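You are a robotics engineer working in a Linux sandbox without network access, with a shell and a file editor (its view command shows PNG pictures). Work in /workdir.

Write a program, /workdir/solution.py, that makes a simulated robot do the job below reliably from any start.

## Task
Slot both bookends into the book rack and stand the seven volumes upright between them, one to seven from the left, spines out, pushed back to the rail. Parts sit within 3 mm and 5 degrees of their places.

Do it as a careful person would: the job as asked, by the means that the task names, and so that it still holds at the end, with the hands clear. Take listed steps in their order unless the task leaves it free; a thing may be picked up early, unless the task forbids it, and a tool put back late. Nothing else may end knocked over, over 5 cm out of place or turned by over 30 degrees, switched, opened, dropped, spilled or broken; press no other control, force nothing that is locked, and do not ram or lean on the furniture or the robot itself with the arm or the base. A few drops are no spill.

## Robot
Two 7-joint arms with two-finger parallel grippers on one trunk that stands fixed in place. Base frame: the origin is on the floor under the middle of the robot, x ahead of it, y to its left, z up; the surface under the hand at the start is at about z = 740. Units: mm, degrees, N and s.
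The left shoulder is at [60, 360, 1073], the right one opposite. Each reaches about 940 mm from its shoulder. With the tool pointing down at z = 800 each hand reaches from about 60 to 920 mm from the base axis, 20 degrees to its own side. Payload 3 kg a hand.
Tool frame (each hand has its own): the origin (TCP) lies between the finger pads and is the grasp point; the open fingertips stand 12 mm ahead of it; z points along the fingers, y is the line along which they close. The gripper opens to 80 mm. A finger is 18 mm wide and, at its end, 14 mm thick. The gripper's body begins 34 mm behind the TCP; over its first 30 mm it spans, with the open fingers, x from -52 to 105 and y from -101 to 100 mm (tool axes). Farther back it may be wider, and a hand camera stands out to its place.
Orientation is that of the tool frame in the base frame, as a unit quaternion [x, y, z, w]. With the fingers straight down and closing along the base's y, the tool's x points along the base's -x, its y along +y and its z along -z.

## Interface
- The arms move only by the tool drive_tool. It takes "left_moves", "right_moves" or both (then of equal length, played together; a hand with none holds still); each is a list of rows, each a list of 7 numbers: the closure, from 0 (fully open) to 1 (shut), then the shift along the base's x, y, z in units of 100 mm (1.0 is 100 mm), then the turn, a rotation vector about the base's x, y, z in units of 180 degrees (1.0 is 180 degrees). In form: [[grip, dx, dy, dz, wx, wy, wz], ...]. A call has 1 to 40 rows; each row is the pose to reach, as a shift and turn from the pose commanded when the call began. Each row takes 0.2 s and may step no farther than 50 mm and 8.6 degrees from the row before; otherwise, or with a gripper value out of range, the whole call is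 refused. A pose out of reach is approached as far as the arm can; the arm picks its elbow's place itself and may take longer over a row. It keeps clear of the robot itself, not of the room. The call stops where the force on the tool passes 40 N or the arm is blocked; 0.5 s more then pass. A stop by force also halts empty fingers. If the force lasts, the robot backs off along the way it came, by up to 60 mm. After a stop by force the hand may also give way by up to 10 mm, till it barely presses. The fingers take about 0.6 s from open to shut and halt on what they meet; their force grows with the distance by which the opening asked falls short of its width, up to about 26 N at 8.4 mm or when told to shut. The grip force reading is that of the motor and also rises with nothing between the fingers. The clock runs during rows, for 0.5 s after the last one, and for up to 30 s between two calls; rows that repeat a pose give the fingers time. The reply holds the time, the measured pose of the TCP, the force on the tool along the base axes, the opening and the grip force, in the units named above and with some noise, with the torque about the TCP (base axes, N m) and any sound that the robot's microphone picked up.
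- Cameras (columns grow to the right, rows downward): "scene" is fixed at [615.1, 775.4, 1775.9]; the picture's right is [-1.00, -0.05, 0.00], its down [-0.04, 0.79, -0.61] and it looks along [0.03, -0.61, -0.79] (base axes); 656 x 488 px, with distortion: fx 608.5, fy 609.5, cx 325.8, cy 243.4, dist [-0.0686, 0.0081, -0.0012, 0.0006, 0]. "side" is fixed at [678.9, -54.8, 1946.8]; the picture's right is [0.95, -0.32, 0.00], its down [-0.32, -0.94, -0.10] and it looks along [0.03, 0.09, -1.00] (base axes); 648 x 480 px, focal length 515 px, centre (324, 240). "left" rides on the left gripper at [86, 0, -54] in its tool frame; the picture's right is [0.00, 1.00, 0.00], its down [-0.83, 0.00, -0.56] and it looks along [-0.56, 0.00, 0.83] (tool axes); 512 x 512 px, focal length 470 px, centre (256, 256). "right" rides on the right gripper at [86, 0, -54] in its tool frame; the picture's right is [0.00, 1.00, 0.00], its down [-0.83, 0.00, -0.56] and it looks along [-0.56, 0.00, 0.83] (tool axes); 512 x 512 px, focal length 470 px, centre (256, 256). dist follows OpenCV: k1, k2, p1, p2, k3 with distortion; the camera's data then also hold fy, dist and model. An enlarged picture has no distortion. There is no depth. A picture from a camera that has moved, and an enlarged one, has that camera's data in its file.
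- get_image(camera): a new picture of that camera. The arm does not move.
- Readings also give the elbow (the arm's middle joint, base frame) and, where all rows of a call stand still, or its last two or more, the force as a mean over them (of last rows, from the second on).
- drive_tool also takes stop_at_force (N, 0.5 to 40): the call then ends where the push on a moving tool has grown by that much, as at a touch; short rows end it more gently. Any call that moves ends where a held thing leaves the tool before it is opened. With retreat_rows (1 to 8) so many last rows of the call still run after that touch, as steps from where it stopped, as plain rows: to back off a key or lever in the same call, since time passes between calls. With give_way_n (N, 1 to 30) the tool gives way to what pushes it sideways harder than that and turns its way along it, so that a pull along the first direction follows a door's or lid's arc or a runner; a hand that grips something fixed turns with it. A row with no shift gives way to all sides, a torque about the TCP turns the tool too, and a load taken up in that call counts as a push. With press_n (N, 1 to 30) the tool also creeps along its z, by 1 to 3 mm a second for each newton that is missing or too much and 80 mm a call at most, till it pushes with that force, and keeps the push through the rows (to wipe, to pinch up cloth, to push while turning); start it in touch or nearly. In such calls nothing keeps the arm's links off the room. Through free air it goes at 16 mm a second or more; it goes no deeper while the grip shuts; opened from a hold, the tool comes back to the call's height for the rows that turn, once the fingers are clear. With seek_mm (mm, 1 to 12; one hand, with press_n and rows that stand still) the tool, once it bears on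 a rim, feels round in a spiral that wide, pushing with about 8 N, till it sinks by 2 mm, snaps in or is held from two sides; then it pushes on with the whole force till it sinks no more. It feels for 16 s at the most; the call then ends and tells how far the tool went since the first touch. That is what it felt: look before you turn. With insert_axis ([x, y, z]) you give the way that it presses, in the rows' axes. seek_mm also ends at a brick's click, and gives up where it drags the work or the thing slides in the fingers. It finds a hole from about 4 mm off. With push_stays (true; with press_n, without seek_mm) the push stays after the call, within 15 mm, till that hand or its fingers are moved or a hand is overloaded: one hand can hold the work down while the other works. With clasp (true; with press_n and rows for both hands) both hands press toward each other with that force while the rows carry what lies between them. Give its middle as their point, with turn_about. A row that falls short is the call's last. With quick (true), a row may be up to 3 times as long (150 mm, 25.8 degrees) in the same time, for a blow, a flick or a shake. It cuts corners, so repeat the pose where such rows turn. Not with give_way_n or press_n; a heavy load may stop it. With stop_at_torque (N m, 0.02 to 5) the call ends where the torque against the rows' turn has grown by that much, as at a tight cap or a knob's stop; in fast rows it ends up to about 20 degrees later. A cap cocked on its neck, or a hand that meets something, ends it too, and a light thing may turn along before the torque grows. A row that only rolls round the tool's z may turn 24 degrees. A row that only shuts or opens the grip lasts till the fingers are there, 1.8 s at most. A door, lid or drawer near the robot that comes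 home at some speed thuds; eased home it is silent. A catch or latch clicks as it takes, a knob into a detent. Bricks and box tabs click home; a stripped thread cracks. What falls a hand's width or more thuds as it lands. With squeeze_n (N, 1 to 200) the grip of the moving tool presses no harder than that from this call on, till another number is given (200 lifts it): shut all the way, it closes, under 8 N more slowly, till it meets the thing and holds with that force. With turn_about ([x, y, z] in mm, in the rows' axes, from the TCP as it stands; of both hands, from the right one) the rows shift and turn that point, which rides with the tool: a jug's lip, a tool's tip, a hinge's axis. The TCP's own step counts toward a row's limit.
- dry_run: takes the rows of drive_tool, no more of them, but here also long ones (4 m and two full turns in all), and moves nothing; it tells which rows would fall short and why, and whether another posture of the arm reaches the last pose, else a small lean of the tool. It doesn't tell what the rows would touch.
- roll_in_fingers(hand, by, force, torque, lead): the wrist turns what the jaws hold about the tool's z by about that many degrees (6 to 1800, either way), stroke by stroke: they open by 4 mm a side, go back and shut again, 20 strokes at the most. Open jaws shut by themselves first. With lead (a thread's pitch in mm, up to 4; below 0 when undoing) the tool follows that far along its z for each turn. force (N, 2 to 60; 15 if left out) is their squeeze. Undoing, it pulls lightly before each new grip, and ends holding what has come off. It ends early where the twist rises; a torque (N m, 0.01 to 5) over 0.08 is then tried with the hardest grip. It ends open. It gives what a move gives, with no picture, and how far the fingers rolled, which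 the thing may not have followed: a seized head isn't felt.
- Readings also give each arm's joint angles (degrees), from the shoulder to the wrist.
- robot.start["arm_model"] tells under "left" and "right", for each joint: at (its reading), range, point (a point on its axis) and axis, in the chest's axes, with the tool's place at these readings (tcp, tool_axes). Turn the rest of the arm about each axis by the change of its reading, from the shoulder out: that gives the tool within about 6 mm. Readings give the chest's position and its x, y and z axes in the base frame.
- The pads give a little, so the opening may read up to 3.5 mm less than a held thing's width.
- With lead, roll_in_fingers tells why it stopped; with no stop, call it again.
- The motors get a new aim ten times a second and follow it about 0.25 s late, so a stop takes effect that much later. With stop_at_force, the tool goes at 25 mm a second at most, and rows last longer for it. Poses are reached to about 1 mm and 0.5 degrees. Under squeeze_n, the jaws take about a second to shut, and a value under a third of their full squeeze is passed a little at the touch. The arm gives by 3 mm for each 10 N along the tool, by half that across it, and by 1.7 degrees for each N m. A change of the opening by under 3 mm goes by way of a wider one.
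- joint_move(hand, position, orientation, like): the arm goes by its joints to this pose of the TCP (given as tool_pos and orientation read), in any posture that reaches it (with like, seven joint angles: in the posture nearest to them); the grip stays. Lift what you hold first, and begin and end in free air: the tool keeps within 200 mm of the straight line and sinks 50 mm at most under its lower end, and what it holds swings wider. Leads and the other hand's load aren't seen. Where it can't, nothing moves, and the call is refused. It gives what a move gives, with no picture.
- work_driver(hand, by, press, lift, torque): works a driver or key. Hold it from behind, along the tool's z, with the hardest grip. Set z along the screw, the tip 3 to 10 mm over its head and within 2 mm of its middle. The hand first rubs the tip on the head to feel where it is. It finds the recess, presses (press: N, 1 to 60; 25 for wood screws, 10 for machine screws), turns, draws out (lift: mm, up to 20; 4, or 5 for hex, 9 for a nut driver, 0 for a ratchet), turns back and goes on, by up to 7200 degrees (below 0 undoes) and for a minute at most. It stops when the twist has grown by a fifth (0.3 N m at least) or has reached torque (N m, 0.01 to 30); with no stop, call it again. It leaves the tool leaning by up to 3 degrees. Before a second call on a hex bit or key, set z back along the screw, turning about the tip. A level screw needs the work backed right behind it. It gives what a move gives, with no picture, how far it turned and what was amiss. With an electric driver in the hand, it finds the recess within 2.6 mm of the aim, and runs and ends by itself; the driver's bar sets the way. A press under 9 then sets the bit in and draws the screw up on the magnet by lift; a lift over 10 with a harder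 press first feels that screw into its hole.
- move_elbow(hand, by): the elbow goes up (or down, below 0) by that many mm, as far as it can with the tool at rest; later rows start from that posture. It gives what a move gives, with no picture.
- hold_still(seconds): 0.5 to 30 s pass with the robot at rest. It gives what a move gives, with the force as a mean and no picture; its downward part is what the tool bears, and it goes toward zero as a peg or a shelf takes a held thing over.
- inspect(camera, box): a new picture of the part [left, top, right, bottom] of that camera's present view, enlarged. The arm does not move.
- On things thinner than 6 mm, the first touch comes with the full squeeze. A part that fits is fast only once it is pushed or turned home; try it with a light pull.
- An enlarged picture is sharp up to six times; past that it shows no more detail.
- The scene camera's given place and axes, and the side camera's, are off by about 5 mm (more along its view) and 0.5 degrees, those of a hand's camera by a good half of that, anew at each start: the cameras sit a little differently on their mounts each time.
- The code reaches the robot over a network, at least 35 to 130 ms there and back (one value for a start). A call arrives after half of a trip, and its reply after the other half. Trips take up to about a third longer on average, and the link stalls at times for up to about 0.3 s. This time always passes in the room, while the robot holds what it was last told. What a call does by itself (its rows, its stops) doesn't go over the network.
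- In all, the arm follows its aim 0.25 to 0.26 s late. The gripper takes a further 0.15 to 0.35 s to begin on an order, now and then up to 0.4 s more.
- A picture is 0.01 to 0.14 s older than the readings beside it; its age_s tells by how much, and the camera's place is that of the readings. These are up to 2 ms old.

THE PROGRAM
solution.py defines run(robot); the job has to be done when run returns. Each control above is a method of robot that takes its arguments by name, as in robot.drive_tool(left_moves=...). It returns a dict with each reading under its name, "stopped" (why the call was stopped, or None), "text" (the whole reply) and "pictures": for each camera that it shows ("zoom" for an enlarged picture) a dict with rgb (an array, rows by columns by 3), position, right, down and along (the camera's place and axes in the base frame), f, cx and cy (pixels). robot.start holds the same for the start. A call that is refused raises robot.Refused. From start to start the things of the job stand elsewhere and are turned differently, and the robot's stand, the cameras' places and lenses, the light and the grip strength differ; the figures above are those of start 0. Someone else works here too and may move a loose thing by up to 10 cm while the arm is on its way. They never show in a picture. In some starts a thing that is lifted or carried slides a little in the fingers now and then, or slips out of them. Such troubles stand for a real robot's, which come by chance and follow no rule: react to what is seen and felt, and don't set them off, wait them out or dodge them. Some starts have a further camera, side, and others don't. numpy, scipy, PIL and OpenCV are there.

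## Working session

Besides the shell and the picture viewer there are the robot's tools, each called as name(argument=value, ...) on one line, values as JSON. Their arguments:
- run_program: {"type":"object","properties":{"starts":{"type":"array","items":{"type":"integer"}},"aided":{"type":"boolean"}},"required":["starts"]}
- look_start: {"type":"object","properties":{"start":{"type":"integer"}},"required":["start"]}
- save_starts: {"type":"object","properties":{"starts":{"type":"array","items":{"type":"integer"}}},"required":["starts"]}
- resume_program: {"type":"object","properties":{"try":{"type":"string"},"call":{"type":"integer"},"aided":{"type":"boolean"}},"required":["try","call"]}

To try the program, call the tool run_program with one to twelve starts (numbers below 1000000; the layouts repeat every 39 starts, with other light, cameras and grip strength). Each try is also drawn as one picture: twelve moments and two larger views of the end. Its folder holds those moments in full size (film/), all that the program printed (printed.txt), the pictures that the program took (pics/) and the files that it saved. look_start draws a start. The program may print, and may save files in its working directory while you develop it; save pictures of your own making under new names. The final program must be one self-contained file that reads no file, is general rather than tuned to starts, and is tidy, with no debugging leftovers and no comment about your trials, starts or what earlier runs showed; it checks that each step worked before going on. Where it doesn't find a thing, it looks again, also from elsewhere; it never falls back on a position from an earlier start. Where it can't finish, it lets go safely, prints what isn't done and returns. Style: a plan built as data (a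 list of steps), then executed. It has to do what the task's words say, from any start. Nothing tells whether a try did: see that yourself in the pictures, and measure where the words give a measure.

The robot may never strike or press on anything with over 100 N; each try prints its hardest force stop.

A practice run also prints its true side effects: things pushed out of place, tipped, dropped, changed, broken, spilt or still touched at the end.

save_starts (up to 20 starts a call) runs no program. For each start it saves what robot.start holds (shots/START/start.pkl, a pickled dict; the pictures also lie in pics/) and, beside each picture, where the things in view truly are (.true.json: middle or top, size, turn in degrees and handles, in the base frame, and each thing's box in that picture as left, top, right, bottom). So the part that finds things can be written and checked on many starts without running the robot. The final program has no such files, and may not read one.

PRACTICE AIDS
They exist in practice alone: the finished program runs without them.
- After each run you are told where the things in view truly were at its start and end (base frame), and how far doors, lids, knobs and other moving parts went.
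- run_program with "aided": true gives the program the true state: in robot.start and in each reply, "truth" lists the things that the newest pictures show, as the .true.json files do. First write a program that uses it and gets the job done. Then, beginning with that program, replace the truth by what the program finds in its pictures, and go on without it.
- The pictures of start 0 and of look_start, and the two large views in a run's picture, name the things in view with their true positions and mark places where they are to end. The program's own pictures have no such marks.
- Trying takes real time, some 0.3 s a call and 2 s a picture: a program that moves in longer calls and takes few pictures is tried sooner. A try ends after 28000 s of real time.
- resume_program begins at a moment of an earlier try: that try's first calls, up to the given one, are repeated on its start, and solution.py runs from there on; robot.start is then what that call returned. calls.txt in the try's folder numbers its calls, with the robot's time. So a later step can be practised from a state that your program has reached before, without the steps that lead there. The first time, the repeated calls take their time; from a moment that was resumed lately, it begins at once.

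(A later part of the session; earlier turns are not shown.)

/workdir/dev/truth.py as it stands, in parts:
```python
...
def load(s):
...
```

View /workdir/start0/pics/000_scene.png

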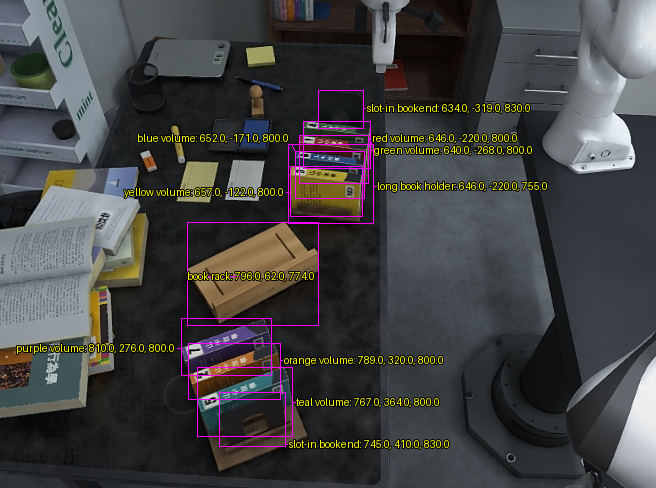

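```bash
cd /workdir; tail -n +37 runs/009_start40/solution.py; echo ------; tail -n +37 runs/008_start32/solution.py; echo -----; cat runs/008_start32/printed.txt | cut -c1-200 | head -80
```

```text
    def truth(s,name,cam='scene'):
        return [{k:v for k,v in t.items() if k in('centre','yaw','tilt','foot_top_z')} for t in find(s.r.get_image(camera=cam)['truth'],name)]
def run(robot):
    b=B(robot); T=robot.start['truth']
    for h,s in (('left',1),('right',-1)):
        p=b.pose(h)[0]; b.move(h,[p[0],p[1]+s*60,1150],q=True)
    TT={}
    for h,s in (('left',1),('right',-1)):
        b.move(h,[500,s*240,1230],Ry(20)@DOWN,hold=2,q=True)
    for h in ('left','right'):
        for t in b.pic(h,'survey_'+h)['truth']: TT[t['name']+(('L' if t['centre'][1]>0 else 'R') if 'bookend' in t['name'] else '')]=t
    for t in T: TT.setdefault(t['name']+(('L' if t['centre'][1]>0 else 'R') if 'bookend' in t['name'] else ''),t)
    for h,s,names in (('left',1,['orange volume','purple volume']),('right',-1,['red volume','yellow volume'])):
        e=TT['slot-in bookend'+h[0].upper()]; c=np.array(e['centre'])*[1,1,0]; Q=Rz(e['yaw']+90)
        b.move(h,c+Q@[0,s*40,1030],Q@Rz(-s*70)@DOWN,hold=2,q=True); b.pic(h,'end_'+h)
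        b.move(h,c+Q@[-10,s*45,990],Q@DOWN,hold=2,q=True); b.pic(h,'end2_'+h)
        for n in names:
            e=TT[n]; c=np.array(e['centre'])*[1,1,0]
            b.move(h,c+Q@[-20,0,965],Q@DOWN,g=.5,hold=2,q=True); b.pic(h,'book_'+n.split()[0])
        c=np.array(TT['book rack']['centre'])*[1,1,0]
        b.move(h,[550,s*240,1050],DOWN,g=0,q=True)
        for k,psi in enumerate((15,-35,-75)):
            R=Rz(s*psi)@Ry(-5)@DOWN
            along=R@[-.56,0,.83]; cam=c+[0,0,770]-along*(360,330,300)[k]
            b.move(h,cam-R@[86,0,-54],R,hold=2,q=True); b.pic(h,f'rack_{h}{k}')
        b.move(h,[450,s*400,1100],DOWN,q=True)
------
    def truth(s,name,cam='scene'):
        return [{k:v for k,v in t.items() if k in('centre','yaw','tilt','foot_top_z')} for t in find(s.r.get_image(camera=cam)['truth'],name)]
def run(robot):
    b=B(robot); T=robot.start['truth']
    h='right'
    def rel(rows,tag,**kw):
        b.last=robot.drive_tool(right_moves=rows,**kw); p,R=b.pose(h); print(tag,p,Rot.from_matrix(R@DOWN.T).as_rotvec(degrees=True))
    Z=[0]*7
    for i in range(3): rel([Z]*2,'zero')
    for i in range(6): rel([[0,0,0.002,0,0,0,0]]*2,'+0.2y')
    for i in range(4): rel([[0,0,0,-0.1,0,0,0]]*2,'-10z')
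    for i in range(4): rel([[0,0,0,0.1,0,0,0]]*6,'+10z')
    for i in range(3): rel([[0,0,0,-0.01*k,0,0,0] for k in range(1,11)],'-10z saf',stop_at_force=5)
    b.move('left',[500,400,1100],q=True)
    # drag test
    t=b.truth('book rack')[0]; print(t); rk=np.array(t['centre']); Q=Rz(t['yaw'])
    W=lambda x,y,z: rk*[1,1,0]+Q@[x,y,z]
    b.move(h,W(0,-20,850),DOWN,g=0.3,hold=2)
    t=b.truth('book rack')[0]; print(t); rk=np.array(t['centre']); Q=Rz(t['yaw'])
    b.move(h,W(0,-20,786),DOWN,hold=1,step=20)
    for f in (10,20):
        p=b.pose(h)[0]
        b.move(h,p,DOWN,hold=8,press_n=f)
        p=b.pose(h)[0]
        b.move(h,p+[-15,0,0],DOWN,step=2,press_n=f)
        print(b.truth('book rack'))
    b.move(h,W(0,-20,1000),DOWN)
    # book and handover
    e=find(T,'yellow volume')[0]; c=np.array(e['centre']); R=Rz(e['yaw']+90)@DOWN
    b.move(h,[c[0],c[1],900],R,g=1-34/80,hold=2);b.fine(h,[c[0],c[1],870],R,n=2)
    b.move(h,[c[0],c[1],843],R,step=3,stop_at_force=6)
    b.move(h,g=1,hold=3)
    b.move(h,[c[0],c[1],1000],R,step=15,hold=2)
    H=np.array([600,0,1050.]); s=np.sqrt(.5)
    by=np.array([0,s,-s]); bz=np.array([0,s,s]); bx=np.cross(by,bz)
    Rg=np.column_stack([-bz,np.cross(by,-bz),by]); Rt=np.column_stack([-by,np.cross(-bz,-by),-bz])
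    b.move(h,H-42.5*by,Rg,step=20,ang=6,hold=2); print(b.last['right_joint angles'])
    pt=H-40*by+63*bz
    b.move('left',pt+80*bz,Rt,g=0.4,hold=2); print(b.last['left_joint angles'])
    b.pic('left','h0'); b.pic('scene','h1'); print(b.truth('yellow volume'))
    b.move('left',pt,Rt,step=10,hold=2); print(b.last['left_joint angles'])
    b.move('left',g=1,hold=3); b.still('left')
    b.move('right',g=0.4,hold=3); b.still('left')
    b.move('right',H-150*by,Rg,step=20)
    b.move('right',[500,-400,1100],DOWN)
    h='left'
    b.pic('left','h2')
    t=b.truth('book rack')[0]; print(t); rk=np.array(t['centre']); Q=Rz(t['yaw'])
    R=Q@Rz(90)@DOWN
    b.move(h,W(0,-68,1000),R,step=20,ang=6,hold=2); b.still(h); print(b.truth('yellow volume'))
    b.move(h,W(0,-68,915),R,step=20,hold=2); b.pic('left','h3')
    b.move(h,W(0,-68,895),R,step=1,stop_at_force=5); b.still(h); print(b.truth('yellow volume'))
    b.move(h,g=0.5,hold=3); print(b.truth('yellow volume'))
    b.move(h,W(0,-100,900),R); b.move(h,g=1,hold=3)
    b.move(h,W(0,-100,886),R)
    for y in (-88,-80,-72,-64):
        b.move(h,W(0,y,886),R,step=2,hold=3); print(b.truth('yellow volume'))
    b.pic('scene','h4')
    b.move(h,W(0,-100,886),R);print(b.truth('yellow volume'))
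-----
zero [ 450.2 -261.2 1067.6] [0. 0. 0.]
zero [ 450.2 -261.3 1067.6] [0. 0. 0.]
zero [ 450.2 -261.3 1067.6] [0. 0. 0.]
+0.2y [ 450.2 -261.2 1067.6] [0. 0. 0.]
+0.2y [ 450.7 -260.7 1067.5] [0. 0. 0.]
+0.2y [ 450.7 -260.7 1067.5] [0. 0. 0.]
+0.2y [ 450.7 -260.7 1067.5] [0. 0. 0.]
+0.2y [ 449.9 -260.2 1067.8] [0. 0. 0.]
+0.2y [ 449.9 -260.3 1067.8] [0. 0. 0.]
-10z [ 450.1 -260.2 1058.3] [0. 0. 0.]
-10z [ 450.3 -259.5 1047.7] [0. 0. 0.]
-10z [ 450.4 -259.6 1038.3] [0. 0. 0.]
-10z [ 449.4 -259.  1027.7] [0. 0. 0.]
+10z [ 450.  -260.2 1037.8] [0. 0. 0.]
+10z [ 450.5 -260.7 1047.7] [0. 0. 0.]
+10z [ 451.  -260.6 1057.4] [0. 0. 0.]
+10z [ 451.1 -260.7 1067.6] [0. 0. 0.]
-10z saf [ 450.3 -260.4 1057.8] [0. 0. 0.]
-10z saf [ 449.7 -260.9 1048.2] [0. 0. 0.]
-10z saf [ 449.3 -260.5 1037.4] [0. 0. 0.]
{'centre': [663.0, -57.0, 774.0], 'yaw': -90.0, 'tilt': 0, 'foot_top_z': [740.0, 808.0]}
r [643. -57. 850.] err [-0.6 -0.6  1.2] [0. 0. 0.] F [-1.4, -0.4, 0.1] T [0.0, -0.02, 0.02] w 55.9 []
{'centre': [663.0, -57.0, 774.0], 'yaw': -90.0, 'tilt': 0, 'foot_top_z': [740.0, 808.0]}
r [643. -57. 786.] err [ 0.7 -0.1 -1.1] [0. 0. 0.] F [0.2, -0.8, 0.0] T [-0.01, 0.01, 0.02] w 55.9 []
r [643.7 -57.1 784.9] err [ 0.2  1.3 -4.7] [ 0.   -0.11  0.  ] F [-1.5, 0.7, 9.4] T [-0.06, 0.09, 0.03] w 55.4 []
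r [628.9 -55.8 780.2] err [3.8 0.  0.2] [ 0.   -0.46  0.  ] F [6.2, -0.2, 10.2] T [-0.27, 0.07, 0.18] w 55.8 []
[{'centre': [663.0, -57.0, 774.0], 'yaw': -90.0, 'tilt': 0, 'foot_top_z': [740.0, 808.0]}]
r [632.7 -55.8 780.4] err [ 0.   0.  -0.1] [ 0.   -0.11  0.  ] F [0.0, -4.0, 20.1] T [-0.12, 0.09, 0.06] w 55.8 []
r [617.7 -55.8 780.3] err [3.5 0.2 0.2] [ 0.   -0.34  0.  ] F [9.8, -1.4, 21.3] T [-0.09, 0.04, 0.08] w 55.8 []
[{'centre': [663.0, -57.0, 774.0], 'yaw': -90.0, 'tilt': 0, 'foot_top_z': [740.0, 808.0]}]
r [ 643.  -57. 1000.] err [ -8.6  -0.5 -11.8] [0.11 0.92 0.  ] F [0.5, -0.1, -0.5] T [-0.02, 0.02, 0.0] w 55.8 []
r [ 590. -240.  900.] err [ 2.3 -0.2 -1.1] [-0.11  0.12 -0.16] F [0.2, 0.2, 1.1] T [-0.03, -0.04, -0.02] w 34.2 []
r [ 590. -240.  870.] err [-0.9  0.   0.4] [-0.11  0.   -0.16] F [0.1, 0.0, 0.0] T [0.0, -0.03, -0.05] w 34.2 []
r [ 590. -240.  843.] err [-0.4 -0.5  0.3] [-0.11  0.   -0.16] F [-0.1, -0.1, 0.7] T [0.01, -0.03, -0.02] w 34.2 []
r [ 589.6 -240.5  843.3] err [0. 0. 0.] [0. 0. 0.] F [0.3, -0.3, 0.4] T [0.03, 0.01, 0.07] w 25.9 []
r [ 590. -240. 1000.] err [-0.7 -1.3 -0.6] [ 0.34 -0.13 -0.16] F [-0.4, 0.0, -2.3] T [-0.02, -0.02, -0.02] w 25.9 []
r [ 600.    -30.05 1080.05] err [-0.5   1.45  1.25] [-0.28 -0.21  0.09] F [-0.3, 0.3, -2.6] T [-0.1, -0.02, 0.05] w 25.9 []
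[8.5, 8.1, 15.8, 114.8, 53.0, 50.3, -99.3]
l [ 600.     72.83 1179.4 ] err [-0.6   0.47  0.4 ] [ 0.03 -0.02 -0.26] F [-0.6, -0.2, 0.6] T [0.0, -0.05, -0.01] w 48.1 []
[13.3, 0.6, 4.3, 110.1, 48.9, 63.4, 86.6]
[{'centre': [599.0, 1.0, 1051.0], 'yaw': 0.0, 'tilt': 45, 'foot_top_z': [961.0, 1141.0]}]
l [ 600.     16.26 1122.83] err [-1.5  -0.16  0.17] [ 0.03 -0.04  0.11] F [0.1, -0.2, -0.2] T [-0.01, 0.0, 0.02] w 48.1 []
[16.8, 6.1, 7.7, 111.5, 51.8, 53.5, 85.6]
l [ 598.5   16.1 1123. ] err [0.2 0.  0.1] [0. 0. 0.] F [0.2, 0.0, 0.5] T [0.1, -0.01, 0.11] w 25.8 []
   still [598.7, 16.1, 1123.1] [0.7, -0.6, 0.5] [-0.07, -0.02, -0.05] 25.8
r [ 599.3  -28.7 1081.2] err [0.1 0.  0. ] [0. 0. 0.] F [0.7, -0.4, -0.1] T [-0.01, 0.01, -0.01] w 47.6 []
   still [598.7, 16.1, 1122.4] [-0.1, -0.6, -0.2] [0.01, 0.01, -0.01] 25.8
r [ 600.   -106.07 1156.07] err [ 1.5  -0.63 -0.37] [-0.03  0.04  0.11] F [-0.2, 0.4, -0.6] T [0.02, 0.03, 0.02] w 47.6 []
r [ 500. -400. 1100.] err [-1.4  0.6  1.1] [-0.23 -0.23 -0.23] F [0.9, 1.1, -0.5] T [-0.01, -0.02, 0.03] w 47.6 []
{'centre': [663.0, -57.0, 774.0], 'yaw': -90.0, 'tilt': 0, 'foot_top_z': [740.0, 808.0]}
l [ 595.  -57. 1000.] err [ 1.5 -1.5  0.3] [0.11 0.34 0.11] F [-0.6, 0.5, -0.2] T [-0.02, 0.13, 0.03] w 25.8 []
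   still [596.5, -58.5, 1000.3] [0.3, 0.7, 0.1] [0.01, 0.07, 0.0] 25.8
[{'centre': [636.0, -59.0, 939.0], 'yaw': -90.0, 'tilt': 1, 'foot_top_z': [863.0, 1014.0]}]
l [595. -57. 915.] err [-0.1  0.6 -0.6] [-0.34  0.11  0.11] F [0.1, 0.1, 0.7] T [0.01, 0.13, -0.01] w 25.8 []
l [595. -57. 895.] err [-0.9  0.3  9.2] [ 0.23 -0.46  0.23] F [0.7, 1.2, -0.3] T [0.02, -0.11, 0.02] w 25.8 ['stopped in row 17 (left hand): the force on the tool changed by as much as was asked; the 
   still [594.1, -56.7, 904.2] [-0.1, 0.6, 0.2] [0.0, -0.15, 0.04] 25.8
[{'centre': [635.0, -56.0, 843.0], 'yaw': -90.0, 'tilt': 0, 'foot_top_z': [768.0, 918.0]}]
l [594.1 -56.7 904.2] err [-0.1  0.1 -1. ] [0. 0. 0.] F [0.5, 0.4, 0.4] T [0.02, -0.01, -0.03] w 39.9 []
[{'centre': [635.0, -56.0, 843.0], 'yaw': -90.0, 'tilt': 0, 'foot_top_z': [768.0, 918.0]}]
l [563. -57. 900.] err [-0.2  0.2  0. ] [-0.11  0.11 -0.34] F [1.5, 1.0, -0.4] T [-0.01, 0.04, 0.03] w 39.9 []
l [562.8 -56.8 900. ] err [-0.6 -0.6 -0.6] [ 0.    0.11 -0.11] F [0.2, -0.6, 0.0] T [0.03, 0.01, -0.02] w 0.2 []
l [563. -57. 886.] err [-0.1 -0.1  0.6] [-0.11  0.23  0.11] F [0.0, -0.5, 0.2] T [0.04, -0.02, 0.02] w 0.2 []
l [575. -57. 886.] err [ 0.8  0.5 -0.5] [ 0.23 -0.11  0.11] F [-0.5, 0.4, 0.3] T [0.02, -0.05, -0.01] w 0.2 []
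[{'centre': [639.0, -57.0, 843.0], 'yaw': -90.0, 'tilt': 0, 'foot_top_z': [768.0, 918.0]}]
l [583. -57. 886.] err [-0.2  0.7  0.6] [ 0.23 -0.11  0.11] F [-1.7, 0.0, -0.3] T [-0.03, -0.04, -0.01] w 0.2 []
[{'centre': [646.0, -56.0, 843.0], 'yaw': -90.0, 'tilt': 0, 'foot_top_z': [768.0, 918.0]}]
l [591. -57. 886.] err [-0.2  0.  -0.2] [-0.34 -0.23  0.11] F [-0.2, -0.3, -0.3] T [-0.03, -0.01, -0.01] w 0.2 []
[{'centre': [654.0, -57.0, 843.0], 'yaw': -90.0, 'tilt': 0, 'foot_top_z': [768.0, 918.0]}]
l [599. -57. 886.] err [ 0.6 -0.3  0.2] [-0.11  0.11 -0.46] F [-1.1, -0.1, -0.4] T [-0.02, -0.04, -0.03] w 0.2 []
[{'centre': [662.0, -57.0, 843.0], 'yaw': -90.0, 'tilt': 0, 'foot_top_z': [768.0, 918.0]}]
l [563. -57. 886.] err [-1.8  1.1 -0.5] [-0.11  0.    0.11] F [-0.4, -0.1, 0.6] T [0.0, 0.0, -0.01] w 0.2 []
[{'centre': [662.0, -57.0, 843.0], 'yaw': -90.0, 'tilt': 0, 'foot_top_z': [768.0, 918.0]}]
```

```bash
cd /workdir; tail -n +37 runs/007_start32/solution.py; cat runs/007_start32/printed.txt | cut -c1-220 | head -60; python - <<'E'
import pickle
p,T=pickle.load(open('runs/009_start40/survey_left.pkl','rb'))
print({k:(v if k!='rgb' else v.shape) for k,v in p.items()})
for t in T: print(t)
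st=pickle.load(open('shots/0/start.pkl','rb')); print(st.keys())
E
```

```text
    def truth(s,name,cam='scene'):
        return [{k:v for k,v in t.items() if k in('centre','yaw','tilt','foot_top_z')} for t in find(s.r.get_image(camera=cam)['truth'],name)]
def run(robot):
    b=B(robot); T=robot.start['truth']
    b.move('left',[500,400,1100],q=True)
    h='right'
    e=[t for t in find(T,'slot-in bookend') if t['centre'][1]<0][0]
    R=Rz(e['yaw']+90)@DOWN; c=np.array(e['centre'])
    b.move(h,[c[0],c[1],1000],R,g=0.7,hold=2)
    for i in range(4): b.move(h,[c[0],c[1],1000],R,hold=1)
    b.move(h,[c[0],c[1]+.5,1000],R,hold=1);b.move(h,[c[0]+.5,c[1],1000],R,hold=1);b.still(h)
    b.move(h,[c[0],c[1],900],R,step=20,hold=2); b.fine(h,[c[0],c[1],900],R)
    b.move(h,g=1,hold=4)
    b.move(h,[c[0],c[1],1050],R,step=15,hold=2)
    t=b.truth('book rack')[0]; print(t); rk=np.array(t['centre']); Q=Rz(t['yaw'])
    W=lambda x,y,z: rk*[1,1,0]+Q@[x,y,z]
    R=Q@Rz(90)@DOWN
    b.move(h,W(82.5,0,1050),R,q=True)
    b.fine(h,W(72.5,0,935),R)
    t=b.truth('book rack')[0]; print(t)
    b.pic(h,'s0'); b.pic(h,'s1',[216,10,326,120]); b.pic(h,'s2',[216,130,326,240])
    b.move('left',W(-130,-20,900),Rz(-90)@Ry(-20)@DOWN,q=True)
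    b.pic('left','s3')
    b.fine(h,W(82.5,0,925),R)
    b.pic(h,'s4',[200,10,310,120])
    b.move(h,W(82.5,0,890),R,step=1,stop_at_force=4); b.still(h)
    b.pic('left','s5')
    print(b.truth('slot-in bookend'))
    b.move(h,g=0.7,hold=4)
    print(b.truth('slot-in bookend'))
    b.pic('left','s6')
    b.move(h,W(82.5,0,1000),R)
r [ 574. -438. 1000.] err [-1.6 -0.5  1. ] [-0.1   0.23 -0.16] F [-0.5, 0.2, -0.7] T [0.0, 0.02, 0.0] w 24.4 []
r [ 574. -438. 1000.] err [ 1.   0.4 -0.6] [ 0.34 -0.13  0.3 ] F [0.4, -1.2, -0.4] T [0.03, 0.01, -0.01] w 24.4 []
r [ 574. -438. 1000.] err [ 0.3 -0.2 -0.7] [-0.35 -0.21 -0.16] F [0.1, 0.8, 0.2] T [-0.03, 0.01, 0.03] w 24.4 []
r [ 574. -438. 1000.] err [0.5 1.1 0.1] [-0.22  0.24 -0.16] F [0.2, -0.1, 0.2] T [-0.04, -0.01, 0.0] w 24.4 []
r [ 574. -438. 1000.] err [ 0.5 -0.7  0.5] [ 0.34 -0.13  0.41] F [-0.1, -0.4, -1.4] T [0.02, 0.02, -0.01] w 24.4 []
r [ 574.  -437.5 1000. ] err [ 0.   0.4 -0.3] [ 0.34 -0.13 -0.16] F [-0.6, 0.9, -0.3] T [0.02, 0.06, 0.01] w 24.4 []
r [ 574.5 -438.  1000. ] err [-0.7  0.5 -0.2] [-0.1   0.23 -0.16] F [-0.1, 0.4, -1.0] T [-0.01, 0.03, 0.05] w 24.4 []
   still [573.9, -437.4, 999.9] [-0.3, 0.0, 0.5] [-0.04, -0.01, 0.0] 24.4
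r [ 574. -438.  900.] err [-0.3 -0.1  0.7] [-0.35 -0.1  -0.04] F [0.4, 0.2, 0.9] T [0.0, 0.0, 0.02] w 24.4 []
r [ 574. -438.  900.] err [-0.7 -0.2 -0.3] [ 0.35  0.1  -0.04] F [0.1, 0.4, -0.1] T [0.0, -0.01, 0.01] w 24.4 []
r [ 573.3 -438.2  899.7] err [0.1 0.3 0.1] [ 0.22 -0.12 -0.  ] F [0.0, 0.5, 0.8] T [0.19, -0.03, 0.06] w 1.9 []
r [ 574. -438. 1050.] err [0.  0.  0.6] [-0.46 -0.09 -0.16] F [0.3, 1.3, -1.5] T [0.0, 0.02, 0.05] w 1.9 []
{'centre': [663.0, -57.0, 774.0], 'yaw': -90.0, 'tilt': 0, 'foot_top_z': [740.0, 808.0]}
r [ 663.  -129.5  935. ] err [ 0.  -0.6  0.4] [-0.23  0.34 -0.46] F [0.2, 1.0, -1.5] T [0.07, 0.02, 0.02] w 1.9 []
{'centre': [663.0, -57.0, 774.0], 'yaw': -90.0, 'tilt': 0, 'foot_top_z': [740.0, 808.0]}
r [ 663.  -139.5  925. ] err [-0.4 -0.5 -0.5] [0.11 0.   0.23] F [-0.3, -0.9, -1.8] T [0.0, 0.0, -0.02] w 1.9 []
r [ 663.  -139.5  890. ] err [-0.7 -0.7  9.9] [ 0.11  0.11 -0.34] F [0.8, 0.2, -1.4] T [-0.02, 0.01, 0.01] w 1.9 ['stopped in row 29 (right hand): the force on the tool changed by as much as was asked; the']
   still [662.4, -140.2, 899.7] [-0.2, -0.5, -1.4] [0.01, 0.0, 0.0] 1.9
[{'centre': [651.0, 323.0, 830.0], 'yaw': -84.0, 'tilt': 1, 'foot_top_z': [748.0, 913.0]}, {'centre': [662.0, -140.0, 831.0], 'yaw': -90.0, 'tilt': 0, 'foot_top_z': [748.0, 913.0]}]
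r [ 662.4 -140.2  899.7] err [0. 0. 0.] [0. 0. 0.] F [1.1, 0.5, -0.2] T [-0.02, 0.03, 0.02] w 24.0 []
[{'centre': [651.0, 323.0, 830.0], 'yaw': -84.0, 'tilt': 1, 'foot_top_z': [748.0, 913.0]}, {'centre': [662.0, -142.0, 830.0], 'yaw': -90.0, 'tilt': 2, 'foot_top_z': [748.0, 913.0]}]
r [ 663.  -139.5 1000. ] err [ 1.   0.2 -0.7] [-0.23  0.23  0.23] F [-0.3, 0.0, -0.4] T [0.0, 0.05, 0.0] w 24.0 []
{'position': array([ 437.5,  239.6, 1309.8]), 'right': array([-0.0024,  1.    , -0.0024]), 'down': array([0.969 , 0.0029, 0.2472]), 'along': array([ 0.2472, -0.0017, -0.969 ]), 'f': 469.8, 'cx': 256.0, 'cy': 256.0, 'age_s': 0.023, 'rgb': (512, 512, 3)}
{'name': 'book rack', 'centre': [805.0, 46.0, 774.0], 'size': [230.0, 136.0, 68.0], 'yaw': 123.0, 'tilt': 0, 'foot_top_z': [740.0, 808.0]}
{'name': 'slot-in bookend', 'centre': [703.0, 384.0, 830.0], 'size': [2.0, 100.0, 165.0], 'yaw': -85.0, 'tilt': 1, 'foot_top_z': [748.0, 913.0]}
{'name': 'teal volume', 'centre': [707.0, 333.0, 800.0], 'size': [24.0, 105.0, 150.0], 'yaw': -85.0, 'tilt': 90, 'foot_top_z': [748.0, 853.0]}
{'name': 'orange volume', 'centre': [712.0, 284.0, 800.0], 'size': [19.0, 105.0, 150.0], 'yaw': -85.0, 'tilt': 90, 'foot_top_z': [748.0, 853.0]}
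{'name': 'purple volume', 'centre': [716.0, 235.0, 800.0], 'size': [27.0, 105.0, 150.0], 'yaw': -85.0, 'tilt': 90, 'foot_top_z': [748.0, 853.0]}
{'name': 'yellow volume', 'centre': [650.0, -155.0, 800.0], 'size': [26.0, 105.0, 150.0], 'yaw': -101.0, 'tilt': 90, 'foot_top_z': [748.0, 853.0]}
{'name': 'blue volume', 'centre': [640.0, -203.0, 800.0], 'size': [18.0, 105.0, 150.0], 'yaw': -101.0, 'tilt': 90, 'foot_top_z': [748.0, 853.0]}
{'name': 'red volume', 'centre': [631.0, -251.0, 800.0], 'size': [22.0, 105.0, 150.0], 'yaw': -101.0, 'tilt': 90, 'foot_top_z': [748.0, 853.0]}
{'name': 'green volume', 'centre': [621.0, -299.0, 800.0], 'size': [21.0, 105.0, 150.0], 'yaw': -101.0, 'tilt': 90, 'foot_top_z': [748.0, 853.0]}
{'name': 'slot-in bookend', 'centre': [611.0, -349.0, 830.0], 'size': [2.0, 100.0, 165.0], 'yaw': -101.0, 'tilt': 1, 'foot_top_z': [748.0, 913.0]}
dict_keys(['stopped', 'text', 'clock', 'left_tool_pos', 'left_orientation', 'left_ft_force', 'left_torque', 'left_gripper_width', 'left_grip_force', 'left_joint angles', 'left_elbow', 'right_tool_pos', 'right_orientation', 'right_ft_force', 'right_torque', 'right_gripper_width', 'right_grip_force', 'right_joint angles', 'right_elbow', 'chest position', 'chest axes', 'pictures', 'arm_model'])
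```

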